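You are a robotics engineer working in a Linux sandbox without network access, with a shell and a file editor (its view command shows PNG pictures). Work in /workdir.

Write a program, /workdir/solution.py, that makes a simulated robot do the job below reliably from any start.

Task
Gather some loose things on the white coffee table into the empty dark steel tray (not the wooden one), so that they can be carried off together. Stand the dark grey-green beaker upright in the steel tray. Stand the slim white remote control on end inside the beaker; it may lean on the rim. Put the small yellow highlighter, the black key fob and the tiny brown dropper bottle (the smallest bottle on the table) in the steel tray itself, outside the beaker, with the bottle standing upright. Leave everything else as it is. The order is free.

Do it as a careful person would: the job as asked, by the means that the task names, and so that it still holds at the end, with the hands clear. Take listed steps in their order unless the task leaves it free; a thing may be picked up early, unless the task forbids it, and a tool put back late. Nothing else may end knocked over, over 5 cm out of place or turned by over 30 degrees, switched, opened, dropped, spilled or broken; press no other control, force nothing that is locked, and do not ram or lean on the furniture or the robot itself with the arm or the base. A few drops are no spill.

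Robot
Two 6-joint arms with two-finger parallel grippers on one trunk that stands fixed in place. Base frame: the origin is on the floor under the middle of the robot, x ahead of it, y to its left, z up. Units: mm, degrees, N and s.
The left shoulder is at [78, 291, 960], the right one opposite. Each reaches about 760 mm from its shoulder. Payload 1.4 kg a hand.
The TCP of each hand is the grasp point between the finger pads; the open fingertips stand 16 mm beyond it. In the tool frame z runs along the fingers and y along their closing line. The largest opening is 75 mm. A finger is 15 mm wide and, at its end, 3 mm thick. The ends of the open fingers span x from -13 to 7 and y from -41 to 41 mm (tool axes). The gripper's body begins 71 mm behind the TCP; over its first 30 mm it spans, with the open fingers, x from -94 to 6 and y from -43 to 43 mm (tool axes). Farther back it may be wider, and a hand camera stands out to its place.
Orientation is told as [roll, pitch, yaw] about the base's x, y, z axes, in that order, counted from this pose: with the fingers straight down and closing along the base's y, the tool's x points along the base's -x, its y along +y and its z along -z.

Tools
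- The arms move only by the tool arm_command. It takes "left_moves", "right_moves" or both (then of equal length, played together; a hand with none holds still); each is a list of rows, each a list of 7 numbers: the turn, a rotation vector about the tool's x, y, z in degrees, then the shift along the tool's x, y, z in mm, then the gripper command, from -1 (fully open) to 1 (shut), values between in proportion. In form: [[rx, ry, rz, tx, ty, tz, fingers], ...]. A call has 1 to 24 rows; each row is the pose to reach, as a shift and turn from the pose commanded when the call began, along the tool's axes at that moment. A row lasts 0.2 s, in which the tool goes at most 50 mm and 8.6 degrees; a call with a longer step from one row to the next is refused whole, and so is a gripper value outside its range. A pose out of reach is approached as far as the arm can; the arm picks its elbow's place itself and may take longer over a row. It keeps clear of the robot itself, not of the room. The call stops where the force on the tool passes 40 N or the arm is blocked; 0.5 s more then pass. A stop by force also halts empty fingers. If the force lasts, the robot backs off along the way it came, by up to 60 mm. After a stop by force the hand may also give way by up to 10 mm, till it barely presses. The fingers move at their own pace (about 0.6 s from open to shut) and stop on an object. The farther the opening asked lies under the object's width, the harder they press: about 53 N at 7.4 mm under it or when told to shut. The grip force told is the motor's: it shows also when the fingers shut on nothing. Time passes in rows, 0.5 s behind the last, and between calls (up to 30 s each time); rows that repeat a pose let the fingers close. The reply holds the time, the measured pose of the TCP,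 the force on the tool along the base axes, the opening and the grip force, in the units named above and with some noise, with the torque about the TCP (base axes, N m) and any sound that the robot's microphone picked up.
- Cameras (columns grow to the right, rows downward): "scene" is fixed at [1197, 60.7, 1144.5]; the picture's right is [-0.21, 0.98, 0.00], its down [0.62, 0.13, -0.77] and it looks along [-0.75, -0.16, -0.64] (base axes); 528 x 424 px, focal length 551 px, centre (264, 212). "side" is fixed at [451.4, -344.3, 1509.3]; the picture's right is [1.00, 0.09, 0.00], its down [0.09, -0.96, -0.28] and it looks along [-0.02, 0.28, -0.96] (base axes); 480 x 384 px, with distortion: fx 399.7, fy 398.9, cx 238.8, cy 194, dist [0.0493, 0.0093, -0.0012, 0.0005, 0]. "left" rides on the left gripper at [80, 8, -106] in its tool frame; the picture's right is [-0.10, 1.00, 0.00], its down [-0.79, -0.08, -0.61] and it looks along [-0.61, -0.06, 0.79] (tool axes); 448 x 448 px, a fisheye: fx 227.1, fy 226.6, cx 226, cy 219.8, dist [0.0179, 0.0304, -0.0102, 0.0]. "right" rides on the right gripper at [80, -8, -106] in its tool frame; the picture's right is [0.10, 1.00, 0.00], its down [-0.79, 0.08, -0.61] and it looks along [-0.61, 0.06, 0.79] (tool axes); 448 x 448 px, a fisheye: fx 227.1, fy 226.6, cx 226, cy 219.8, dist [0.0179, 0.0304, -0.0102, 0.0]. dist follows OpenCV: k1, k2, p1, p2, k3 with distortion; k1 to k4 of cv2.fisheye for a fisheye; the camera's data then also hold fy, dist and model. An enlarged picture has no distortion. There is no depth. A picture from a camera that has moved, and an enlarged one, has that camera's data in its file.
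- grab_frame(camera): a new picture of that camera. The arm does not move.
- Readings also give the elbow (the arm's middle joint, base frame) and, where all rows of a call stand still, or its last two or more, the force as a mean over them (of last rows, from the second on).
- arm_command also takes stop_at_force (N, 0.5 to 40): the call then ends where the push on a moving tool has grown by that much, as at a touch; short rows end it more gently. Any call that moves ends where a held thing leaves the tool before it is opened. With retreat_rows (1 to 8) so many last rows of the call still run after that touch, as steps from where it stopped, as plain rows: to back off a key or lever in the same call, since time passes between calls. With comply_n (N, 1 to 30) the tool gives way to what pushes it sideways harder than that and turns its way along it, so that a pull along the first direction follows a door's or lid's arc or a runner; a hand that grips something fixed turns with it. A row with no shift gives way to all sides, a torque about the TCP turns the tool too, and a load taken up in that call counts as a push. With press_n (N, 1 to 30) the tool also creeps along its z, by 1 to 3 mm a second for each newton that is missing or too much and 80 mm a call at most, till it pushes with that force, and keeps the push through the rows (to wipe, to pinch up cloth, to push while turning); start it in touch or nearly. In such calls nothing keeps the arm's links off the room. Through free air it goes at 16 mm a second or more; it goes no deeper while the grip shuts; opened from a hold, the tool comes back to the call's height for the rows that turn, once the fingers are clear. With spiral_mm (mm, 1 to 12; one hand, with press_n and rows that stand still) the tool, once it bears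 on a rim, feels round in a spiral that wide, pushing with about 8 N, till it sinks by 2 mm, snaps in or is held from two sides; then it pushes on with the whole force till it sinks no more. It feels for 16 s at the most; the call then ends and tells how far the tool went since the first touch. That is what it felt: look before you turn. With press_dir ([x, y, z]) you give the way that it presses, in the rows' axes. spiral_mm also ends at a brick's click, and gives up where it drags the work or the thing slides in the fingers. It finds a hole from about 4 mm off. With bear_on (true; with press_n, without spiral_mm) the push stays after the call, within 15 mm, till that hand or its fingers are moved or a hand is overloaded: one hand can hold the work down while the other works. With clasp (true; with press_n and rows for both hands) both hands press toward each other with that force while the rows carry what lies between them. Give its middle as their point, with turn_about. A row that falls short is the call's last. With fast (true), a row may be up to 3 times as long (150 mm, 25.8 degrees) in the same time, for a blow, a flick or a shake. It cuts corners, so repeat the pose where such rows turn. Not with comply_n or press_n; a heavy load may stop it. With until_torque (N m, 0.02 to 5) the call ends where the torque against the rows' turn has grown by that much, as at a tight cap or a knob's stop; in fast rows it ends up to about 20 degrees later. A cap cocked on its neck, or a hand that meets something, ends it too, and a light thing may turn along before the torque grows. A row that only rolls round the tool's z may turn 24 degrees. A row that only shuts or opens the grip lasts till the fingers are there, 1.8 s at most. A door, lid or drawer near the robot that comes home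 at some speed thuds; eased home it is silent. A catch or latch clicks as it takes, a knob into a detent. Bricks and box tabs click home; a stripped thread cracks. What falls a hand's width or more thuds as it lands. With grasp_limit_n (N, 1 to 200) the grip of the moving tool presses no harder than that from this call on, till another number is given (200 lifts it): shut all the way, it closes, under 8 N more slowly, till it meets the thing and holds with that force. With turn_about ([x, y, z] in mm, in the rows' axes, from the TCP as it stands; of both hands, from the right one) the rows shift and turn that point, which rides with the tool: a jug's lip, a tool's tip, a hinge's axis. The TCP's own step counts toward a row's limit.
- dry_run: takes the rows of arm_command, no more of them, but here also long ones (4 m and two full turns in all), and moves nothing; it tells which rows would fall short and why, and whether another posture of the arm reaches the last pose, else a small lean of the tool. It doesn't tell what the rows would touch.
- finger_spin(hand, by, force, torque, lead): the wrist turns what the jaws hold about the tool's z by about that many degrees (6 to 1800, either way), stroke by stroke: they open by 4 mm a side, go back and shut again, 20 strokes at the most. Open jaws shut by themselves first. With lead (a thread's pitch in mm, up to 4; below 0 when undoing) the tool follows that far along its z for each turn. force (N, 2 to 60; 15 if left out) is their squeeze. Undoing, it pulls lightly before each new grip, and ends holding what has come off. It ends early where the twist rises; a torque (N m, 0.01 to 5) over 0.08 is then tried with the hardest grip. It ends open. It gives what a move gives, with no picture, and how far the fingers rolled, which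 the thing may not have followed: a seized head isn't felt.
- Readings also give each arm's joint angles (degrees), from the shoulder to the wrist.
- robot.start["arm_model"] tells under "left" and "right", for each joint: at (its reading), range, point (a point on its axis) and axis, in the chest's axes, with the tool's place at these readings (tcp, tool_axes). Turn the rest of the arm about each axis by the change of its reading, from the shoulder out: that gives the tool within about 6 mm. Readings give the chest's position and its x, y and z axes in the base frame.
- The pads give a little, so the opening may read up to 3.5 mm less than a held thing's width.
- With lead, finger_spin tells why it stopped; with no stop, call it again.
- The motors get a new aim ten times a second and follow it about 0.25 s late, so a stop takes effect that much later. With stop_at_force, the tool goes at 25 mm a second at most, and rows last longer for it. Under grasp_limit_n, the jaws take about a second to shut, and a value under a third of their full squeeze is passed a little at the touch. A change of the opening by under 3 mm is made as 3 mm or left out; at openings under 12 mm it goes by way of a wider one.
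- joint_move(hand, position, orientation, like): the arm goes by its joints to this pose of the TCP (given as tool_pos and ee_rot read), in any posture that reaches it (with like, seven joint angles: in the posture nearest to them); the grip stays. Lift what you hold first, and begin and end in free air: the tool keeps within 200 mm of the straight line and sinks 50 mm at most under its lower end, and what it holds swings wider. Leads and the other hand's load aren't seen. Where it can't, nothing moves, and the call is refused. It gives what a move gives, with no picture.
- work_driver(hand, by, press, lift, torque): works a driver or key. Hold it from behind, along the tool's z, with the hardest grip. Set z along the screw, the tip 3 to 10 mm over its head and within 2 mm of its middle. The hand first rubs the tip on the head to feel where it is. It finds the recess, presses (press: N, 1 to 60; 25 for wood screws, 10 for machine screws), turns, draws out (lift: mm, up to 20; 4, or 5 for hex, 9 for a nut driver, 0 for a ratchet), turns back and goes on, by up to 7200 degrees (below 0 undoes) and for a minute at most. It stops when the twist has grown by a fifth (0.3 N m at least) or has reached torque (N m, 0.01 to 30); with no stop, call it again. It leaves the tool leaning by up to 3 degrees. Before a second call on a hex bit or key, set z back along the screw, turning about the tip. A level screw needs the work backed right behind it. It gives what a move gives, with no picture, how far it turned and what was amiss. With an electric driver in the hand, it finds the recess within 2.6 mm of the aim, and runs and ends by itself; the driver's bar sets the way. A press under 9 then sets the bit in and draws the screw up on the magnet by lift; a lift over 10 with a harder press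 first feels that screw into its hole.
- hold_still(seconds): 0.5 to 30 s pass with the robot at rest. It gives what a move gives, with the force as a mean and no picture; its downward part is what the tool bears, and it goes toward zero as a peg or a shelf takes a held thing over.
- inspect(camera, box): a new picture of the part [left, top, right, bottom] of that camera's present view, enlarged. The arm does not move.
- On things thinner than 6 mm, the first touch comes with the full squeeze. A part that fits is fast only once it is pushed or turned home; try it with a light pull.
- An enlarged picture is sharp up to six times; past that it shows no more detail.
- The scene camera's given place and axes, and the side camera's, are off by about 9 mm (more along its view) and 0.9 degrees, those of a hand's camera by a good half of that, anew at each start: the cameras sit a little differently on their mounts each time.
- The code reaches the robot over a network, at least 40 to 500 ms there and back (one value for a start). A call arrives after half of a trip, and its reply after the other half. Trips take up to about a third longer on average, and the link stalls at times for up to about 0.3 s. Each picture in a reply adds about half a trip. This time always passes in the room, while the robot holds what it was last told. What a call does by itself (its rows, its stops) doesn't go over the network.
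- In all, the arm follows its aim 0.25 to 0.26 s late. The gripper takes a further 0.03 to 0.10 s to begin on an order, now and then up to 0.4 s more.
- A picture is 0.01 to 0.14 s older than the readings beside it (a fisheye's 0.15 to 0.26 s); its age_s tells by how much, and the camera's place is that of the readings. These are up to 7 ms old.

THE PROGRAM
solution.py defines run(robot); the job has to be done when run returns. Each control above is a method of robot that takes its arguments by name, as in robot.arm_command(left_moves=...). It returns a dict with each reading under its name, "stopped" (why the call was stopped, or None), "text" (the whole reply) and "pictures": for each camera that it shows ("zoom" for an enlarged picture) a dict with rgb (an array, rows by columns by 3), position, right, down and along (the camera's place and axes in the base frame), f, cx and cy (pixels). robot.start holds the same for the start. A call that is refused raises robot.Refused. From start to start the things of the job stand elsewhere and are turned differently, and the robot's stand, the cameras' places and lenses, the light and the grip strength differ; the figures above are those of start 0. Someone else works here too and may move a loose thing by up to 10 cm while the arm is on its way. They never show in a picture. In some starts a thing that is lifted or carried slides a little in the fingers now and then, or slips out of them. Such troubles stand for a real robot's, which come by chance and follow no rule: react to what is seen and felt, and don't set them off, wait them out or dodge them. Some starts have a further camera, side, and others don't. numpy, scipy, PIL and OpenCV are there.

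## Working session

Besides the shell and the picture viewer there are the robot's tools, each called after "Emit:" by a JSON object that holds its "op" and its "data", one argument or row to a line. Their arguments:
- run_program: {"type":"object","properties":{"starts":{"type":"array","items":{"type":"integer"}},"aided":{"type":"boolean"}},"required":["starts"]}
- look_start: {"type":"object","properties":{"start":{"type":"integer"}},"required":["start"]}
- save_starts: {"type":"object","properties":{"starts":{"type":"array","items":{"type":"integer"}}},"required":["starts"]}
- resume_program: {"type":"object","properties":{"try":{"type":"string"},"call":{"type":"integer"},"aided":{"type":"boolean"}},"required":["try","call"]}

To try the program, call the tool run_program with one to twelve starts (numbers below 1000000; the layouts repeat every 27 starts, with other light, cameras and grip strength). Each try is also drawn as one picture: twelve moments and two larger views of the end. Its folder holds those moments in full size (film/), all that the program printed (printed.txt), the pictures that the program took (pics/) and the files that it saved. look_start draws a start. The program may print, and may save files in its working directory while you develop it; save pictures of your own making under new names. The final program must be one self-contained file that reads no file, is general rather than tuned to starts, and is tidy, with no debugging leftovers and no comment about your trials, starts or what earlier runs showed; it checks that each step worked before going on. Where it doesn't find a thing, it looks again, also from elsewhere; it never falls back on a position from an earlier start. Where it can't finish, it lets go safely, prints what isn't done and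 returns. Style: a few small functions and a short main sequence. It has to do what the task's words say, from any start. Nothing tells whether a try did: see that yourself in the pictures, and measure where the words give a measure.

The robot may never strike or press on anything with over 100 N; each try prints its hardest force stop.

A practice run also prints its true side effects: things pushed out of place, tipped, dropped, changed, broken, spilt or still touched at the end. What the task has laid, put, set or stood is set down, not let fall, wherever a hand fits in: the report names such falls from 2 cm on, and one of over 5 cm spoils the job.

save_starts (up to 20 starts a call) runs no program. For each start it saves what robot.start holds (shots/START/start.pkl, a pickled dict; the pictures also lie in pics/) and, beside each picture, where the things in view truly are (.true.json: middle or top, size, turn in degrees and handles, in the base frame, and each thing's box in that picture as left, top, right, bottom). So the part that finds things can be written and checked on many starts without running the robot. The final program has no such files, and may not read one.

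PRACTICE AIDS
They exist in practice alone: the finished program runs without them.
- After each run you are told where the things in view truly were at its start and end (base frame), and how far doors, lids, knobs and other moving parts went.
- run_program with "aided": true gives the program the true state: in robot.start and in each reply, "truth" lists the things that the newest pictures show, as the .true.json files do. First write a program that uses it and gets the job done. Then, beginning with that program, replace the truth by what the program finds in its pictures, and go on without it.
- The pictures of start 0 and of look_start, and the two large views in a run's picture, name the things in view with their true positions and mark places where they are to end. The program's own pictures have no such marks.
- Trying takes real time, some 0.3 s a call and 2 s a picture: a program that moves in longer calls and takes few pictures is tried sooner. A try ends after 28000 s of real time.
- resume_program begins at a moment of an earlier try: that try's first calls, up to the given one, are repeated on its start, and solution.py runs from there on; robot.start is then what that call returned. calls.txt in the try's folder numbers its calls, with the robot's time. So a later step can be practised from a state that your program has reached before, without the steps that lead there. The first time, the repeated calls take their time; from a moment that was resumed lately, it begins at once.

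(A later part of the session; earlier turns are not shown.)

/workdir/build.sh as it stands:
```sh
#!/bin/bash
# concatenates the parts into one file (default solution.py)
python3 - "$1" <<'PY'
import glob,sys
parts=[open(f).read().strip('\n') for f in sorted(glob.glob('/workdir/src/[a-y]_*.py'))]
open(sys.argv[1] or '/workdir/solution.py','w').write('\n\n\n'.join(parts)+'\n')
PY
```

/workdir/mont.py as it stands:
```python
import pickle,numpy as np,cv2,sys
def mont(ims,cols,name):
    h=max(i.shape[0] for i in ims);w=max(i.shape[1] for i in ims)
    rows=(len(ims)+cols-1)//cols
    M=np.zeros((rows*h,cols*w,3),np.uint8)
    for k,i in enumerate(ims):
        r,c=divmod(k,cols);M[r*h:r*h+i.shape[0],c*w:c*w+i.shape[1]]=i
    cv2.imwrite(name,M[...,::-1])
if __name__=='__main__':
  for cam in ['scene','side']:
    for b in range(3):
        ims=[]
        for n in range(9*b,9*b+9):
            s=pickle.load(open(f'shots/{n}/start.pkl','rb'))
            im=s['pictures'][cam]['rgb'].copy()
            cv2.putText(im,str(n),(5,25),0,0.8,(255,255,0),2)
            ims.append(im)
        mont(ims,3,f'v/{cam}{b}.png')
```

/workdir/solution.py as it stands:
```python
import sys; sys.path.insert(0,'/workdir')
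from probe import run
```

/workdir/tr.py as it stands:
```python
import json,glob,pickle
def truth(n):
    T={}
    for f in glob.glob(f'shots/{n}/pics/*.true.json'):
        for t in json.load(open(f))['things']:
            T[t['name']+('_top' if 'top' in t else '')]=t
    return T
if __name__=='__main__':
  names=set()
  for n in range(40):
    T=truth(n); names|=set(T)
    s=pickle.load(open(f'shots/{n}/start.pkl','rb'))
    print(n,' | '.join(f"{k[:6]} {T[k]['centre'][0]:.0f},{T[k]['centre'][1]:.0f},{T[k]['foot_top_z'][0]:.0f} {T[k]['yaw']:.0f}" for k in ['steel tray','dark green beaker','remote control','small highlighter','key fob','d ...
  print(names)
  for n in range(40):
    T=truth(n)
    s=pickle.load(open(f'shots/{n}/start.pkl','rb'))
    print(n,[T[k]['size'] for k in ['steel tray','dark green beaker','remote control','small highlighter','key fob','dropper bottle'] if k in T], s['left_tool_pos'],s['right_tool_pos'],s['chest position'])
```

```bash
cd /workdir && cat src/g_see.py src/h_act.py src/i_main.py
```

```text
# ---------------------------------------------------------------- finding the things

SURE = .36      # the least score of a match that is believed
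STEEL = .42     # the tray's brightness, counted from the table's


def ground(world, pose):
    """How bright the surface under a thing is."""
    return STEEL if in_tray(world, pose) else 1.0


def distinct(found, count, apart=25):
    """The best matches that are not at the same place."""
    kept = []
    for score, pose in sorted(found, key=lambda match: -match[0]):
        if len(kept) < count and all(gap(pose, other) > apart for _, other in kept):
            kept.append((score, pose))
    return kept


def find_tray(pic, tilt=0):
    """The steel tray's score and pose in a picture whose camera may be tilted by so many degrees."""
    found, eye = [], frame(*pic.pose[:3, 3])
    for roll, pitch in product({-tilt, 0, tilt}, repeat=2):
        nod = eye @ frame(roll=roll, pitch=pitch) @ inv(eye)
        view = window(pic._replace(pose=nod @ pic.pose), outline(700, 700, RIM, 540), 4.5, LOOK_DOWN)
        score, pose = search(view, MODEL['tray'], frame(540, 0, RIM, yaw=np.arange(-36, 37, 4)))[0]
        found.append((score, inv(nod) @ pose))
    play = [20, 20, 10, tilt, tilt, 5]
    found = [refine(pic, MODEL['tray'], pose, play, (6, 3), axes=LOOK_DOWN) for _, pose in distinct(found, 4, -1)]
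    return refine(pic, MODEL['tray'], best(found)[1], play, (1.8,), axes=LOOK_DOWN)


def find_clutter(pic, world, side):
    """The outlines of the wooden tray and of the tins on it, if their brown and red show on this side."""
    view = window(pic, outline(500, 400, RIM - 10, 520, world['tray'][1, 3] + 370 * side), 2.5, LOOK_DOWN)
    plain = window(pic, apply(world['tray'], outline(400, 500, 0)), 5, LOOK_DOWN).rgb.reshape(-1, 3)
    white = np.median(plain[plain.sum(1) > np.percentile(plain.sum(1), 70)], 0)
    red, green, blue = np.log((cv2.GaussianBlur(view.rgb, (0, 0), 1) + 6.) / (white + 6)).transpose(2, 0, 1)
    warm = view.seen * (red - blue > .35) * (red - green > .12)
    for name in SIZE.keys() & world.keys():
        warm[grow(draw(view, MODEL[name], world[name])[1], 2) > 0] = 0
    patches = cv2.connectedComponents(grow(warm, 1))[1]
    tins = np.flatnonzero(np.bincount(patches[warm * (red - green > .7) > 0]) > 600)
    if not len(tins):
        return []
    hull = cv2.convexHull(np.argwhere(np.isin(patches, tins).T).astype(np.int32))[:, 0]
    edge = view.pose[:3, 3] + ray(view, hull) * (view.pose[2, 3] - RIM + 10)
    return [edge + 15 * UP, edge + [28, 28 * side, 235]]


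def candidates(pic, world, name, side, toppled=False):
    """Where the thing may be, in the tray or on this side of it, going by a wide picture."""
    height = TABLE + SIZE[name][0 if toppled else 2] / 2
    area = grid((300, 740), world['tray'][1, 3] + side * np.array([-110, 400]), (height, height), 130)
    view = window(pic, area, 1.6 if name in SMALL else 2.5, LOOK_DOWN, margin=40)
    flat = toppled or name in FLAT
    poses = frame(*area.mean(0), 0, 90 * toppled, np.arange(0, 360, 12)) if flat else frame(*area.T)
    found = [(score, pose) for shade in (1.0, STEEL) for score, pose in search(view, MODEL[name], poses, shade)
             if ground(world, pose) == shade]
    poses = [spun(pose, yaw) for _, pose in distinct(found, 5) for yaw in (0, 180)[:1 + flat]]
    return distinct([refine(pic, MODEL[name], pose, [8, 8, 0, 0, 0, 10 * flat], (2, 1.2), ground(world, pose),
                            level(pose, height)) for pose in poses], 3)


def surroundings(name, pose, doubt):
    return (corners(MODEL[name], pose)[:, None] + doubt * np.r_[np.eye(3), -np.eye(3)]).reshape(-1, 3)


def match(pic, name, pose, doubt, play, shades, pivot=None):
    """Seek the thing within about `doubt` of the pose, before any of these backgrounds: (score, pose)."""
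    view, fits = window(pic, surroundings(name, pose, doubt), 1.2), []
    depths = np.outer([-.7, 0, .7], doubt * unit(pose[:3, 3] - pic.pose[:3, 3]))
    tries = [shifted(spun(pose, yaw), depth) for depth in depths for yaw in {-play[5], 0, play[5]}]
    for shade in shades:
        found = [m for m in search(view, MODEL[name], tries, shade) if distance(m[1], pose) < 1.8 * doubt]
        for start in [pose] + [seen for _, seen in distinct(found, 2, 6)]:
            about = level(start, start[2, 3]) if pivot is None else pivot
            score, seen = refine(pic, MODEL[name], start, play, (2, 1.2), shade, about)
            fits.append((score - .04 * (distance(seen, pose) / doubt) ** 2, seen, shade, about))
    _, seen, shade, about = best(fits)
    return refine(pic, MODEL[name], seen, play, (.6,), shade, about)


def sight(world, hand, name, pose, doubt, behind=()):
    """Look closely for a thing that rests near this pose: (score, pose). The glossy beaker mirrors any background."""
    pic = hand.look(surroundings(name, pose, doubt), behind)
    shades = {1.0, STEEL} if name == 'beaker' else {ground(world, pose)}
    return match(pic, name, pose, doubt, [10, 10, 10, 2, 2, 10 * lies(name, pose)], shades)


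def settled(seen, like):
    """The pose `like`, moved and turned on its surface to where the thing was seen."""
    return shifted(spun(like, heading(seen @ inv(like))), (seen - like)[:3, 3] * [1, 1, 0])


def at_height(pic, pose, height):
    """The pose slid along the camera's line of sight to this height."""
    way = (pose - pic.pose)[:3, 3]
    return shifted(pose, way * (height - pose[2, 3]) / way[2])


def tray_from_afar(robot):
    """The tray's score and pose as the fixed camera shows it."""
    pic = picture(robot.grab_frame(camera='scene')['pictures']['scene'])
    score, pose = find_tray(pic)
    return score, at_height(pic, pose, RIM)


def remote_in_beaker(world, hand):
    """The remote's pose if its white end shows over the beaker's mouth."""
    top = shifted(world['beaker'], 86 * UP)
    pic = hand.look(apply(top, disc(150, 0)))
    view = window(pic, apply(top, disc(110, 0)), 1.2)
    _, end = search(view, REMOTE_END, top @ frame(yaw=np.arange(0, 180, 10)), .6)[0]
    if refine(pic, REMOTE_END, end, [8] * 6, (1.2,), .6)[0] > .47:
        return top @ frame(z=-SIZE['remote'][0] / 2, pitch=90)


def locate(world, hand, name, pic):
    """The thing's pose: where it was last, or else wherever the wide picture shows something like it."""
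    def guesses():
        if name in world and not (name == 'remote' and finished(world, name)):
            yield world[name]
        for toppled in (False, True)[:1 + (name == 'bottle')]:
            yield from (pose for score, pose in candidates(pic, world, name, SIDES[hand.side], toppled) if score > .33)

    for guess in guesses():
        score, seen = sight(world, hand, name, guess, 20)
        if score > SURE + .1 * lies(name, guess):
            return settled(at_height(pic, seen, guess[2, 3]), guess)
    if name == 'remote' and finished(world, 'beaker'):
        return remote_in_beaker(world, hand)


def take_bearings(world, hand, back, aside):
    """Look down from beside the tray's near end, and tell from the tray where the hand truly is.

    Returns the picture, or None if it shows no tray. The fixed camera tells where the tray is, unless it is far out.
    """
    x, y = world['tray'][:2, 3] + [-back, SIDES[hand.side] * aside]
    spots = frame(x - np.arange(0, 150, 15), y, 790, pitch=-5)
    travel(world, hand, spots[np.argmax(hand.slack(spots) > 3)])
    pic = hand.look()
    score, seen = find_tray(pic, 4)
    if score < .33:
        return None
    _, tray = tray_from_afar(hand.robot)
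    world['tray'] = tray if gap(tray, seen) < 120 and abs(heading(tray) - heading(seen)) < 9 else level(seen, RIM)
    hand.is_at(world['tray'] @ inv(seen) @ hand.pose)
    return pic._replace(pose=world['tray'] @ inv(seen) @ pic.pose)


def look_round(world, hand, names, spot):
    """Seek the things from one spot, and return the names of those that it did not show."""
    side, pic, missing = SIDES[hand.side], take_bearings(world, hand, *spot), []
    if pic is None:
        return names
    for name in names:
        elsewhere = name in world and beside(world, hand, world[name]) < -150
        pose = world[name] if elsewhere else locate(world, hand, name, pic)
        if pose is None:
            missing.append(name)
        else:
            world[name] = pose
            world['edge'] = min(world['edge'], corners(MODEL[name], pose)[:, 0].min())
    world['clutter'][hand.side] = find_clutter(pic, world, side)
    return missing


def survey(world, hands):
    """Find the things anew, and each hand's bearings; what one spot doesn't show is sought from the others."""
    missing = list(SIZE)
    for spot, (hand, other) in product([(110, 130), (160, 40), (50, 170)], [hands, hands[::-1]]):
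        make_way(world, other)
        missing = look_round(world, hand, missing, spot)
        if not missing and other.biases:
            break
    for name in missing:
        world.pop(name, None)
# ---------------------------------------------------------------- handling the things

def raised(pose, height):
    return shifted(pose, max(height - pose[2, 3], 0) * UP)


def carried(world, hand):
    return [(MODEL[hand.load], world[hand.load])] if hand.load else []


def carry_along(world, hand, before):
    """Keep the load's pose in step with the hand's."""
    if hand.load:
        world[hand.load] = hand.pose @ inv(before) @ world[hand.load]


def travel(world, hand, goal):
    """Go up, across and down to the goal, just so high that the hand and its load pass over everything."""
    terrain, points = Terrain(world, hand.load), hand_points(hand.opening)
    if hand.load:
        points = np.r_[points, apply(inv(hand.pose) @ world[hand.load], thing_points(hand.load))]
    way = np.r_[hand.pose[None], path(hand.pose, goal, step=15)]
    room = 35 if gap(hand.pose, goal) > 80 else 18
    needs = [(way[:, 2, 3] + room - terrain.above(apply(way, points), margin)).max() for margin in (24, 12, 4)]
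    height, before = next(need for need in needs if need < needs[-1] + 70), hand.pose
    hand.move(raised(hand.pose, height), raised(goal, height), goal)
    hand.reach(goal)
    carry_along(world, hand, before)


def make_way(world, hand):
    """Take an idle hand up and away from the tray."""
    if beside(world, hand, hand.pose) < 240 or hand.pose[2, 3] < 640:
        travel(world, hand, frame(380, world['tray'][1, 3] + 330 * SIDES[hand.side], 820))


def lower(hand, goal, beyond, early=12):
    """Come straight down to the goal, and at most so far beyond it. Tells whether something held the hand up."""
    hand.reach(shifted(goal, (early + 23) * UP))
    hand.move(shifted(goal, early * UP), step=12)
    heights, push = [hand.pose[2, 3]], hand.push
    while heights[-1] > goal[2, 3] + 1.5 - beyond:
        hand.move(shifted(hand.pose, (goal - hand.pose)[:3, 3] * [.4, .4, 0] - 3 * UP))
        heights.append(hand.pose[2, 3])
        if hand.push > push + 15 or len(heights) > 3 and heights[-4] - heights[-1] < 3.5:
            hand.move(shifted(hand.pose, 6 * UP))
            return True
    return False


def over(world, name, hand, pose):
    """The pose from which the hand looks at a thing before it comes down on it."""
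    top = corners(MODEL[name], world[name])[:, 2].max()
    return raised(shifted(pose, 45 * UP), top + 35 + pose[2, 3] - apply(pose, hand_points(hand.opening))[:, 2].min())


def approach(world, plan):
    """Bring the hand over the thing and look. What the thing seems to be off is put down to the hand's readings."""
    name, hand = plan.name, plan.hand
    for attempt in range(4):
        hand.grip(opening(name, plan.holds))
        hover = over(world, name, hand, world[name] @ plan.grasp)
        if attempt and gap(hover, hand.pose) < 20 and turn(hover, hand.pose) < 12:
            break
        travel(world, hand, hover)
        score, seen = sight(world, hand, name, world[name], 35)
        if score < SURE:
            world['failed'].append(world.pop(name) @ plan.grasp)
            raise Setback(f'the {name} is not where it was')
        error = (seen - world[name])[:3, 3].clip([-16, -16, -40], [16, 16, 40])
        hand.bias, world[name] = hand.bias + error, settled(shifted(seen, -error), world[name])
        plan = choose(world, name, hand, plan.holds, plan.places)
        if not plan:
            return None
    hand.biases.append(hand.bias)
    travel(world, hand, over(world, name, hand, world[name] @ plan.grasp))
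    return plan


def check_load(world, hand):
    """Feel that the thing is in the hand and see how it sits there, unless it is flat and shows only its end."""
    name, pose = hand.load, world[hand.load]
    if abs(hand.opening - (5 if name == 'beaker' else SIZE[name][1])) > 4:
        raise Setback(f'the {name} is not in the hand')
    if name not in FLAT or unit((inv(pose) @ hand.pose @ hand.camera.pose)[:3, 3])[2] > .6:
        pic = hand.look(surroundings(name, pose, 12), between=name != 'beaker')
        play = [8, 3, 8, 1, 1.5, 0] if name == 'bottle' else [8, 4, 8, 3, 4, 3]
        score, seen = match(pic, name, pose, 12, play, {1.0, STEEL}, hand.pose)
        if score < .22:
            raise Setback(f'the {name} does not sit in the hand as it should')
        world[name] = seen


def pick_up(world, plan):
    """Close the fingers on the thing, lift it a little and check the hold."""
    name, hand = plan.name, plan.hand
    lower(hand, world[name] @ plan.grasp, 15 * lies(name, world[name]))
    hand.grip(0)
    hand.load, hand.taken_at = name, hand.read
    hand.move(shifted(hand.pose, 40 * UP), step=12)
    world[name] = hand.pose @ inv(plan.grasp)
    check_load(world, hand)


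def replan(world, plan):
    """The plan for the thing as it now sits in the hand."""
    new = choose(world, plan.name, plan.hand, as_held, plan.places, keep=plan.goal)
    if not new:
        raise Setback(f'there is no place for the {plan.name} as it is held')
    return new


def release(world, plan):
    """Lower the thing till its surface bears it, let go and rise."""
    name, hand = plan.name, plan.hand
    lower(hand, plan.end, 20, early=20)
    hand.grip(OPENING[name])
    hand.load, world[name] = None, plan.goal
    hand.move(over(world, name, hand, hand.pose), step=12)


def put_down(world, plan):
    """Carry the thing over its place, see that it and the tray are as they were, and set it down."""
    hand, before = plan.hand, plan.hand.pose
    hand.bias = np.mean(hand.biases, 0)
    carry_along(world, hand, before)
    plan = replan(world, plan)
    travel(world, hand, shifted(plan.end, 60 * UP))
    score, tray = tray_from_afar(hand.robot)
    if score > .3 and gap(tray, world['tray']) > 20:
        raise Setback('the tray is not where it was')
    check_load(world, hand)
    plan = replan(world, plan)
    travel(world, hand, shifted(plan.end, 60 * UP))
    release(world, plan)


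def insert(world, plan):
    """Stand the remote in the beaker, which the camera sees past it only from behind and aside."""
    hand = plan.hand
    for back in (100, 30, 30, 30):
        plan = replan(world, plan)
        goal = plan.end
        travel(world, hand, shifted(goal, frame(yaw=heading(goal))[:3, :3] @ [-back, 70 * SIDES[hand.side], 130]))
        check_load(world, hand)
        score, seen = sight(world, hand, 'beaker', world['beaker'], 15 + back / 3, carried(world, hand))
        if score < .25:
            raise Setback('the beaker is not where it was')
        error = (seen - world['beaker'])[:3, 3]
        hand.bias, world['remote'] = hand.bias + error, shifted(world['remote'], -error)
        if back < 100:
            plan = replan(world, plan)
            travel(world, hand, shifted(plan.end, 138 * UP))
            before = hand.pose
            if not lower(hand, shifted(plan.end, 80 * UP), 0, early=35):
                return release(world, plan)
            hand.move(before)
    raise Setback('the remote does not go into the beaker')


def slide(world, plan):
    """Bend the soft wrist so that a fingertip bears on the thing, and draw it along."""
    name, hand = plan.name, plan.hand
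    lower(hand, world[name] @ plan.grasp, 15)
    wrist = frame(*apply(hand.pose, [[44, 0, 240]])[0], yaw=bearing(hand, hand.pose))
    start, way = hand.pose, (plan.goal - world[name])[:3, 3]
    bent = wrist @ frame(pitch=15) @ inv(wrist) @ start
    hand.move(bent, shifted(bent, way), shifted(start, way), shifted(start, way + 50 * UP), step=20)
    world[name] = plan.goal


def confirm(world, hand, name):
    """See, from above the tray's wall, that the thing has come to rest where it was meant to."""
    hand.move(shifted(hand.pose, 70 * UP))
    score, seen = sight(world, hand, name, world[name], 25)
    if score < SURE:
        del world[name]
        raise Setback(f'the {name} did not come to rest as it should')
    world[name] = settled(seen, world[name])


def recover(world, hand):
    """Set down what the hand still holds, on a free spot or else where it was taken, and lift the hand clear."""
    name = hand.load
    if name and hand.opening > 2:
        plan = choose(world, name, hand, as_held, handy_places)
        for goal in ([plan.end] if plan else []) + [hand.as_true(hand.taken_at)]:
            with suppress(Setback):
                travel(world, hand, shifted(goal, 50 * UP))
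                lower(hand, goal, 20)
                break
    hand.load = None
    with suppress(Setback):
        if name:
            world.pop(name)
            hand.grip(OPENING[name])
        hand.move(shifted(hand.pose, 60 * UP))
# ---------------------------------------------------------------- the job

def carry_out(world, plan):
    """One step: slide a thing, or carry it. A hold with which it failed is avoided from then on."""
    plan = approach(world, plan)
    if not plan:
        return
    world['failed'].append(world[plan.name] @ plan.grasp)
    if plan.holds is presses:
        slide(world, plan)
    else:
        pick_up(world, plan)
        (insert if plan.places is in_beaker else put_down)(world, plan)
    if plan.places is not in_beaker:
        confirm(world, plan.hand, plan.name)
    world['failed'].pop()


def first_look(robot):
    """What is known before the hands have looked: where the tray is, and that tall things may stand anywhere."""
    unseen = {side: [outline(900, 800, 740, 450, 400 * sign)] for side, sign in SIDES.items()}
    return {'tray': tray_from_afar(robot)[1], 'clutter': unseen, 'edge': np.inf, 'failed': []}


def run(robot):
    """Make step after step, till a fresh look shows that nothing more can be done."""
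    hands, world = [Hand(robot, side) for side in ('right', 'left')], first_look(robot)
    for hand in hands:
        hand.calibrate()
    plan = None
    for _ in range(24):
        try:
            plan = plan and next_plan(world, hands)
            if not plan:
                survey(world, hands)
                plan = next_plan(world, hands)
            if not plan:
                break
            hands.sort(key=lambda hand: hand is not plan.hand)
            make_way(world, hands[1])
            carry_out(world, plan)
        except Setback as trouble:
            print(trouble)
            recover(world, hands[0])
            plan = None
    undone = [name for name in SIZE if not finished(world, name)]
    print('Not in place: ' + ', '.join(undone) if undone else 'Everything is in the tray.')
```

```bash
cd /workdir && ./build.sh && cat rp.py && ls runs/030_start200 && cat runs/030_start200/printed.txt && ls runs/030_start200/pics | grep png | tr '\n' ' '
```

```text
# raw pictures of a run
from dv import *
import json
from PIL import Image
def raw(path):
    j=json.load(open(path.replace('.png','.json'))); j['rgb']=np.array(Image.open(path).convert('RGB')); return j
if __name__=='__main__':
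    run=sys.argv[1]; ims=[]
    for a in sys.argv[2:]:
        for f in sorted(glob.glob(f'runs/{run}*/pics/{a}_*.png')):
            im=bright(np.array(Image.open(f).convert('RGB')))
            if 'scene' not in f: im=im[::-1,::-1]
            im=cv2.resize(im,(448,448)); cv2.putText(im,os.path.basename(f),(2,16),0,.6,(255,255,0),1); ims.append(im)
    mont(ims,min(3,len(ims)),'v/a.jpg')
calls.txt
film
film.png
pics
printed.txt
solution.py
the highlighter is not where it was
the left arm was stopped: stopped in row 4 (left hand): the held thing left the tool; the commanded pose is now the measured one
the fob did not come to rest as it should
Not in place: fob
000_left.png 000_right.png 000_scene.png 000_side.png 001_scene.png 003_zoom.png 006_zoom.png 016_right.png 017_scene.png 019_zoom.png 022_zoom.png 025_zoom.png 027_zoom.png 034_left.png 035_scene.png 037_zoom.png 040_zoom.png 042_zoom.png 048_zoom.png 061_zoom.png 065_scene.png 067_zoom.png 094_zoom.png 100_zoom.png 106_left.png 107_scene.png 109_zoom.png 111_zoom.png 113_zoom.png 118_zoom.png 122_zoom.png 130_zoom.png 145_zoom.png 151_zoom.png 171_scene.png 186_zoom.png 193_zoom.png 216_left.png 217_scene.png 219_zoom.png 221_zoom.png 223_zoom.png 229_zoom.png 242_scene.png 259_zoom.png 264_left.png 265_scene.png 267_zoom.png 269_zoom.png 271_zoom.png 273_zoom.png 280_right.png 281_scene.png 283_zoom.png 285_zoom.png 287_zoom.png 293_left.png 294_scene.png 296_zoom.png 298_zoom.png 300_zoom.png 309_right.png 310_scene.png 312_zoom.png 314_zoom.png 320_left.png 321_scene.png 323_zoom.png 325_zoom.png 331_right.png 332_scene.png 334_zoom.png 336_zoom.png 338_zoom.png 343_zoom.png 356_zoom.png 361_scene.png 363_zoom.png 387_zoom.png 392_zoom.png 410_zoom.png 412_scene.png 414_zoom.png 435_zoom.png 439_zoom.png 456_zoom.png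 460_zoom.png 462_zoom.png 468_zoom.png 470_zoom.png 509_right.png 510_scene.png 512_zoom.png 514_zoom.png 516_zoom.png 518_zoom.png 520_zoom.png 522_zoom.png 524_zoom.png 526_zoom.png 532_left.png 533_scene.png 535_zoom.png 537_zoom.png 539_zoom.png 545_right.png 546_scene.png 548_zoom.png 550_zoom.png 552_zoom.png 559_left.png 560_scene.png 562_zoom.png 564_zoom.png 566_zoom.png 573_right.png 574_scene.png 576_zoom.png 578_zoom.png 584_left.png 585_scene.png 587_zoom.png 589_zoom.png 
```

```bash
cd /workdir && cut -c1-150 runs/030_start200/calls.txt | head -230 | awk 'NR>60' | cut -c1-110
```

```text
61 90.7 s arm_command
62 91.5 s arm_command
63 92.2 s arm_command
64 93.2 s arm_command
65 93.9 s arm_command
66 94.7 s arm_command
67 95.5 s arm_command
68 96.2 s arm_command
69 97.0 s arm_command
70 97.7 s arm_command
71 98.5 s arm_command
72 99.2 s arm_command
73 100.0 s arm_command
74 100.8 s arm_command
75 102.6 s arm_command
76 104.5 s arm_command
77 105.5 s arm_command
78 106.6 s hold_still
79 106.6 s inspect
80 109.6 s arm_command
81 112.2 s arm_command
82 113.0 s arm_command
83 114.0 s hold_still
84 114.1 s inspect
85 115.5 s arm_command
86 118.3 s arm_command
87 119.0 s arm_command
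88 120.1 s hold_still
89 120.2 s grab_frame
90 123.0 s grab_frame
91 124.6 s hold_still
92 124.7 s inspect
93 127.2 s hold_still
94 127.2 s inspect
95 128.8 s hold_still
96 128.9 s inspect
97 133.7 s arm_command
98 134.4 s arm_command
99 135.5 s hold_still
100 135.5 s inspect
101 137.7 s arm_command
102 138.4 s arm_command
103 139.5 s hold_still
104 139.5 s inspect
105 142.0 s arm_command
106 142.9 s arm_command
107 143.6 s arm_command
108 144.5 s arm_command
109 145.2 s arm_command
110 146.3 s hold_still
111 146.3 s inspect
112 148.3 s arm_command
113 149.0 s arm_command
114 149.8 s arm_command
115 150.5 s arm_command
116 151.5 s arm_command
117 152.3 s arm_command
118 153.0 s arm_command
119 153.8 s arm_command
120 154.6 s arm_command
121 157.9 s arm_command
122 158.9 s arm_command
123 159.9 s hold_still
124 160.0 s inspect
125 162.6 s arm_command
126 165.0 s arm_command
127 165.8 s arm_command
128 166.8 s hold_still
129 166.9 s inspect
130 170.0 s arm_command
131 170.7 s arm_command
132 171.5 s arm_command
133 172.3 s arm_command
134 173.2 s arm_command
135 174.0 s arm_command
136 174.7 s arm_command
137 175.5 s arm_command
138 176.3 s arm_command
139 177.0 s arm_command
140 177.8 s arm_command
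141 178.6 s arm_command
142 179.7 s arm_command
143 181.1 s arm_command
144 186.2 s arm_command
145 187.0 s arm_command
146 187.7 s arm_command
147 187.8 s grab_frame
148 190.2 s arm_command
149 190.9 s arm_command
150 191.7 s arm_command
151 192.5 s arm_command
152 193.4 s arm_command
153 194.2 s arm_command
154 195.0 s arm_command
155 195.7 s arm_command
156 196.5 s arm_command
157 197.9 s arm_command
158 199.3 s arm_command
159 200.3 s arm_command
160 201.3 s hold_still
161 201.4 s inspect
162 203.2 s arm_command
163 208.6 s arm_command
164 209.7 s arm_command
165 210.5 s arm_command
166 211.5 s hold_still
167 211.6 s inspect
168 214.0 s arm_command
169 214.8 s arm_command
170 215.6 s arm_command
171 216.7 s arm_command
172 217.7 s arm_command
173 218.4 s arm_command
174 219.2 s arm_command
175 220.0 s arm_command
176 220.7 s arm_command
177 221.5 s arm_command
178 222.5 s arm_command
179 223.9 s arm_command
180 225.3 s arm_command
181 227.4 s arm_command
182 228.5 s arm_command
183 229.5 s arm_command
184 232.1 s arm_command
185 232.9 s arm_command
186 233.7 s arm_command
187 234.8 s hold_still
188 234.8 s grab_frame
189 238.7 s grab_frame
190 242.4 s hold_still
191 242.4 s inspect
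192 244.4 s hold_still
193 244.5 s inspect
194 245.9 s hold_still
195 245.9 s inspect
196 250.0 s arm_command
197 250.8 s arm_command
198 251.6 s arm_command
199 252.6 s hold_still
200 252.7 s inspect
201 255.4 s arm_command
202 256.1 s arm_command
203 257.1 s arm_command
204 257.9 s arm_command
205 258.6 s arm_command
206 259.4 s arm_command
207 260.2 s arm_command
208 261.6 s arm_command
209 263.0 s arm_command
210 266.5 s arm_command
211 267.3 s arm_command
212 267.3 s grab_frame
213 270.2 s arm_command
214 270.9 s arm_command
215 271.7 s arm_command
216 272.6 s arm_command
217 273.4 s arm_command
218 274.1 s arm_command
219 274.9 s arm_command
220 275.7 s arm_command
221 276.5 s arm_command
222 277.2 s arm_command
223 278.0 s arm_command
224 279.4 s arm_command
225 280.7 s arm_command
226 281.7 s arm_command
227 282.8 s hold_still
228 282.8 s inspect
229 284.4 s arm_command
230 286.6 s arm_command
```

```bash
cd /workdir && python rp.py 030_start200 107 122 130 145 151 171 186 193 216 217 229 242
```

```text
(no output)
```

View /workdir/v/a.jpg

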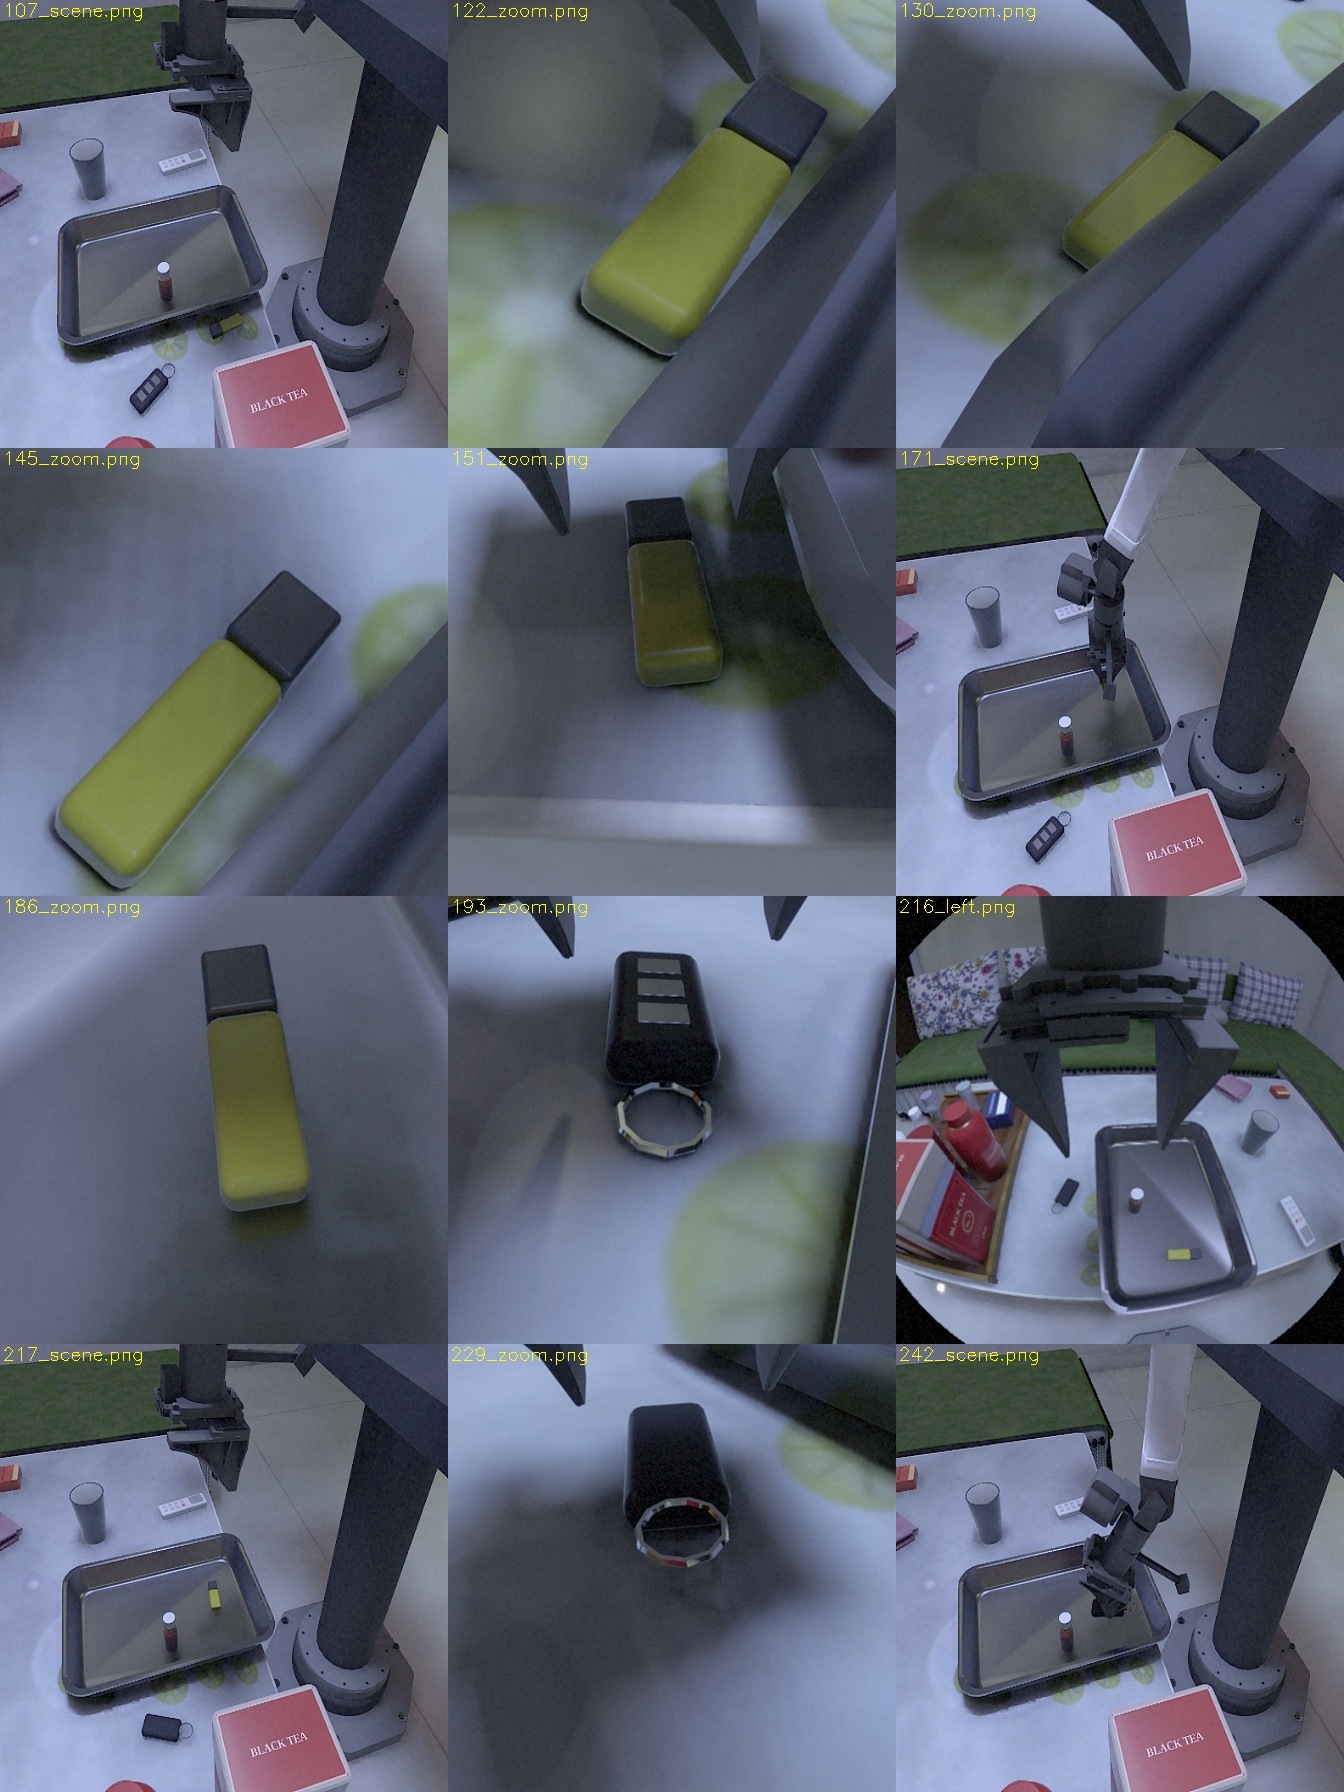

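```bash
cd /workdir && python rp.py 030_start200 259 264 265 269 271 273
```

```text
(no output)
```

View /workdir/v/a.jpg

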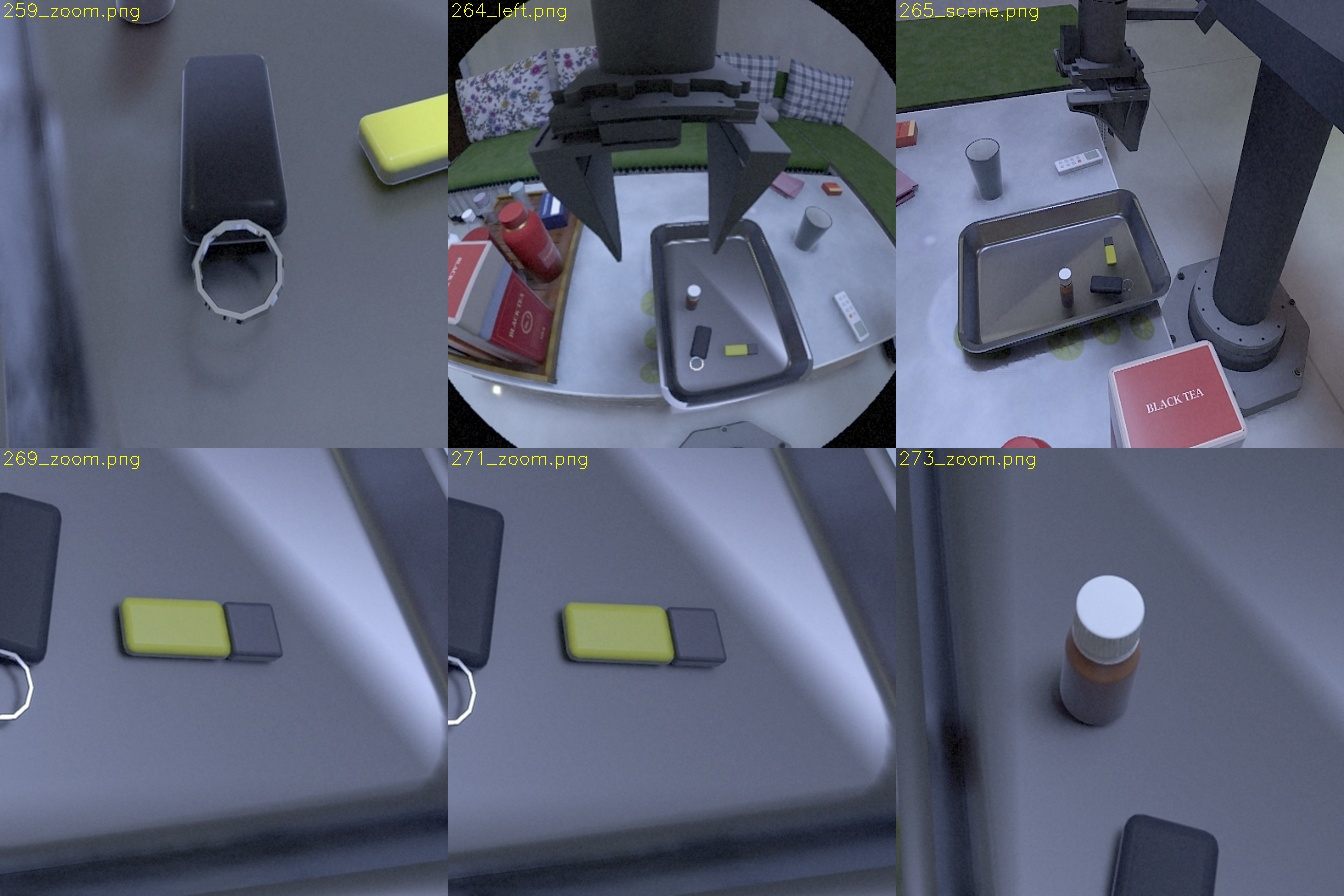

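```bash
cd /workdir && cat src/dev.py dev.py 2>/dev/null | head -150; cat dv.py; cat lg.sh; cat t5.py
```

```text
# dev wrapper: logs the program's steps to out.txt, pictures to log.pkl / sheet*.jpg
from dv import *
import dv, traceback
G=vars(dv); LOG=[]; IMS=[]; S={}
def P(*a): print(*a,file=S['f'],flush=True)
def N(p): return '['+' '.join(f'{v:.0f}' for v in numbers(p))+']'
def V(v): return '['+' '.join(f'{x:.1f}' for x in v)+']'
def wrap(owner,name):
    def deco(fn):
        get=(lambda:G[name]) if owner is None else (lambda:getattr(owner,name)); orig=get()
        new=lambda *a,**k: fn(orig,*a,**k)
        if owner is None: G[name]=new
        else: setattr(owner,name,new)
    return deco
class Spy:
    def __init__(s,r): s.r=r; s.start=r.start; s.Refused=r.Refused; s.n=0; s.truth=r.start.get('truth')
    def __getattr__(s,k):
        def call(**kw):
            s.n+=1; t0=time.time(); x=getattr(s.r,k)(**kw); S['T'][k]=S['T'].get(k,0)+time.time()-t0
            if s.n>S['max']: raise SystemError('too long')
            if x.get('truth'): s.truth=x['truth']
            t=x.get('text','')
            for l in t.split('\n'):
                if any(w in l.lower() for w in('sound','heard','thud','fell short','left the')): P('   !!',s.n,l[:200])
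            if x.get('stopped'): P('   !! stopped',s.n,x['stopped'])
            return x
        return call
def tru(name):
    try:
        t=[t for t in S['r'].truth if t['name']==NAME[name] and 'centre' in t][0]
        return f"true {t['centre']} y{t['yaw']:.0f} h{t['foot_top_z'][1]-t['foot_top_z'][0]:.0f}"
    except Exception: return ''
def show(pic,model,pose,txt):
    im=(bright(pic.rgb)*(.6+.4*pic.seen[...,None])).astype(np.uint8); overlay(pic,model,pose,im)
    im=cv2.resize(im[::-1,::-1],(224,224),interpolation=cv2.INTER_AREA); cv2.putText(im,f'{len(LOG)} {txt}',(2,14),0,.5,(255,255,0),1); IMS.append(im)
@wrap(Hand,'look')
def _(f,h,*a,**k):
    S['pic']=f(h,*a,**k); S['hp']=h.pose; S['h']=h; return S['pic']
def keep(kind,**k):
    LOG.append(dict(kind=kind,pic=tuple(S['pic']),hand=S['hp'],call=S['r'].n,truth=S['r'].truth,**k))
@wrap(None,'match')
def _(f,pic,name,pose,doubt,play,shades,pivot=None):
    s,p=f(pic,name,pose,doubt,play,shades,pivot); who=sys._getframe(2).f_code.co_name
    if who=='sight': who=sys._getframe(3).f_code.co_name
    show(pic,MODEL[name],p,f'{who[:5]} {name[:3]} {s:.2f}'); h=S['h']
    if pivot is None: txt=f'{N(p)} d{V(np.r_[(p-pose)[:3,3],numbers(p@inv(pose))[3:]])}'
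    else: txt=f'{N(p)} in{N(inv(pivot)@pose)}>{N(inv(pivot)@p)} op {h.opening:.1f}'
    P(f'  #{len(LOG)} c{S["r"].n} {who} {name[:4]} {s:.2f} {txt}',tru(name))
    keep(who,name=name,pose=pose,fit=p,score=s,shades=shades,doubt=doubt,play=play,opening=h.opening); return s,p
@wrap(None,'find_tray')
def _(f,pic,tilt=0):
    s,p=f(pic,tilt)
    if tilt: show(pic,MODEL['tray'],p,f'tray {s:.2f}'); P(f' #{len(LOG)} c{S["r"].n} tray {s:.2f} {N(p)}'); keep('tray',fit=p,score=s)
    else:
        S['afar']=f'afar {s:.2f} {N(at_height(pic,p,RIM))[:-1]}]'
        if sys._getframe(3).f_code.co_name=='put_down':
            S['pic']=pic; show(pic._replace(),MODEL['tray'],p,f'afar {s:.2f}'); P(f'  #{len(LOG)}',S['afar']); keep('afar',fit=p,score=s)
    return s,p
@wrap(None,'take_bearings')
def _(f,world,h,*a):
    p=f(world,h,*a); P('   ',h.side,S['afar'],'bias',V(h.bias),V(Rotation.from_matrix(h.tilt).as_rotvec(degrees=True)),tru('tray')); return p
@wrap(None,'refine')
def _(f,*a,**k):
    S['last']=f(*a,**k); return S['last']
@wrap(None,'remote_in_beaker')
def _(f,world,h):
    p=f(world,h); s,e=S['last']; show(S['pic'],REMOTE_END,e,f'end {s:.2f}'); P(f'  #{len(LOG)} c{S["r"].n} remote end {s:.2f}',tru('remote')); keep('end',fit=e,score=s); return p
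@wrap(None,'replan')
def _(f,world,p):
    q=f(world,p); H=q.end; P(f'   replan cost {q.cost:.0f} hand {N(H)} thing {N(H@inv(p.hand.pose)@world[p.name])} bias {V(p.hand.bias)}'); return q
@wrap(Hand,'send')
def _(f,h,steps):
    b=h.pose; f(h,steps); S.setdefault('tr',[]).append(f'{(h.pose-b)[2,3]:.0f}/{h.push:.0f}')
@wrap(None,'lower')
def _(f,h,goal,beyond,early=12):
    S['tr']=[]; t=f(h,goal,beyond,early); P(f'  c{S["r"].n} lower {N(goal)} off {V((numbers(h.pose)-numbers(goal))[:3])} {"touch" if t else "free"} slack {h.slack(h.pose):.0f}',*S['tr'][-8:])
    spy()
    if early>30 and S['r'].truth:
        S['r'].grab_frame(camera=h.side); P('     entry',tru('remote'),tru('beaker'))
    return t
def spy(name=None):
    if not S['r'].truth: return
    S['r'].grab_frame(camera='scene'); t=tru('tray')
    if t!=S.get('tray'): P('     TRAY',t)
    S['tray']=t
    if name: P('     now',tru(name))
@wrap(None,'slide')
def _(f,world,p):
    S['tr']=[]
    try: f(world,p)
    finally: P('   slid',N(p.goal),*S['tr'][-2:]); spy(p.name)
@wrap(None,'lower')
def _(f,h,goal,beyond,early=12):
    t=f(h,goal,beyond,early); fr=sys._getframe(2)
    if fr.f_code.co_name=='slide':
        w,n=fr.f_locals['world'],fr.f_locals['name']; pic=h.look(surroundings(n,w[n],30),between=True); show(pic,MODEL[n],w[n],'touch'); P(f'  #{len(LOG)} touch',N(h.pose)); keep('touch')
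    return t
@wrap(None,'recover')
def _(f,world,h):
    P('   recover at',N(h.pose),'opening',h.opening); spy(h.load); f(world,h); spy()
@wrap(None,'approach')
def _(f,world,p):
    P(f'c{S["r"].n} t{time.time()-S["t"]:.0f} PLAN {p.hand.side} {p.name} {p.places.__name__} cost {p.cost:.0f} from {N(world[p.name]@p.grasp)} to {N(p.end)}')
    return f(world,p)
@wrap(Hand,'calibrate')
def _(f,h):
    f(h); P(h.side,'mount',V(h.mount[:3,3]))
G['print']=lambda *a: (P('>>',*a),print(*a))
def run(robot,fn=None):
    S.update(T={},max=1300,f=open('out.txt','w'),r=Spy(robot),t=time.time()); LOG.clear(); IMS.clear()
    try: (fn or dv.run)(S['r'])
    except Exception: P(traceback.format_exc())
    P(f'end c{S["r"].n} t{time.time()-S["t"]:.0f} cpu{time.process_time():.0f}',{k:round(v) for k,v in S['T'].items()})
    pickle.dump(LOG,open('log.pkl','wb'))
    for i in range(0,len(IMS),42): mont(IMS[i:i+42],7,f'sheet{i//42}.jpg')
# dev helpers: loads the src parts into this namespace
import glob,pickle,time,sys,os
for _f in sorted(glob.glob('/workdir/src/[a-y]_*.py')): exec(compile(open(_f).read(),_f,'exec'))
from mont import mont
np.set_printoptions(precision=1,suppress=True,linewidth=200)
NAME={'remote':'remote control','fob':'key fob','highlighter':'small highlighter','bottle':'dropper bottle','beaker':'dark green beaker','tray':'steel tray'}
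def true_pose(T,k):
    t=[t for t in T if t['name']==NAME[k] and 'centre' in t][0]
    if k=='tray': return frame(*t['centre'][:2],RIM,yaw=(t['yaw']+180)%180-90)
    P=frame(*t['centre'][:2],t['foot_top_z'][0]+SIZE[k][2]/2,yaw=t['yaw'] if k not in('bottle','beaker') else 0)
    return P@frame(-12) if k=='fob' else P
def bright(im): return (255*(im/255)**.6).astype(np.uint8)
def overlay(pic,model,T,im,col=(255,0,0)):
    for pts0,c,marks in model:
        for pts in [pts0]+[f[0] for f in marks]:
            cv2.polylines(im,[cv2.convexHull((project(pic,apply(T,pts)).clip(-1e4,1e4)*16).astype(np.int32))],True,col,1,cv2.LINE_AA,4)
def hand_of(r,h): return frame(*r[h+'_tool_pos'],*r[h+'_ee_rot'])
def pics(pat):
    for f in sorted(glob.glob(pat)):
        last={}
        for tag,r in pickle.load(open(f,'rb')):
            last={**last,**r}
            if tag!='start':
                for c,p in r.get('pictures',{}).items(): yield f.split('/')[1],tag,picture(p),last
def numbers(pose):
    """The inverse of frame()."""
    r = pose[:3, :3]
    angles = np.arctan2([r[2, 1], -r[2, 0], r[1, 0]], [r[2, 2], np.hypot(r[0, 0], r[1, 0]), r[0, 0]])
    return np.r_[pose[:3, 3], np.degrees(angles)]


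#!/bin/bash
# compact log: without survey lines unless -a
if [ "$2" = -a ]; then cat runs/$1*/out.txt; else grep -v -e ' locate ' -e '^ #' -e 'mount' runs/$1*/out.txt; fi | sed -e 's/ true \[/ T[/' -e 's/\.0\b//g' -e 's/-0\b/0/g' -e 's/, / /g' | cut -c1-190
from dv import *
from tr import truth
class Stub:
    def __init__(s,side): s.side=side; s.pose=frame(450,150*SIDES[side],800); s.bias=np.zeros(3); s.load=None; s.camera=Picture(frame(-80,8*SIDES[side],106),0,0)
    shoulder=property(lambda s: shifted(shoulder(s.side),-s.bias))
    def slack(s,p): return slack(s.side,shifted(p,s.bias))
def world_of(n):
    t=truth(n); T=list(t.values()); w={k:true_pose(T,k) for k in NAME}
    bx,by=w['bottle'][:2,3]; 
    tin=[v for k,v in t.items() if k=='tall red tea tin']
    if tin: bx,by=tin[0]['centre'][0]-87,tin[0]['centre'][1]-195
    w['clutter']={'left':[outline(500,500,490,bx+245,by+115+250),outline(450,450,700,bx+245,by+115+250)]}
    w['failed']=[]; w['edge']=w['bottle'][0,3]-14
    return w
if __name__=='__main__':
  for a in sys.argv[1:]:
    n=int(a); w=world_of(n%27); s=f'{n}: '; t0=time.time(); hands=[Stub('left'),Stub('right')]
    rng=np.random.default_rng(n+1)
    if n>=27:
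        for h in hands: h.bias=np.random.default_rng(n).normal(0,7,3)
    for i in range(14):
        p=next_plan(w,hands)
        if not p: break
        w[p.name]=p.goal
        if n>=27:
            w[p.name]=spun(shifted(p.goal,rng.normal(0,3,3)*[1,1,0]),rng.normal(0,20 if p.holds is presses else 3))
        s+=f"{p.hand.side[0].upper()}{p.name[:3]}:{p.places.__name__[:4]}({p.cost:.0f}) "
    print(s,'OK' if all(finished(w,k) for k in SIZE) else 'FAIL',round(time.time()-t0),flush=True)
```

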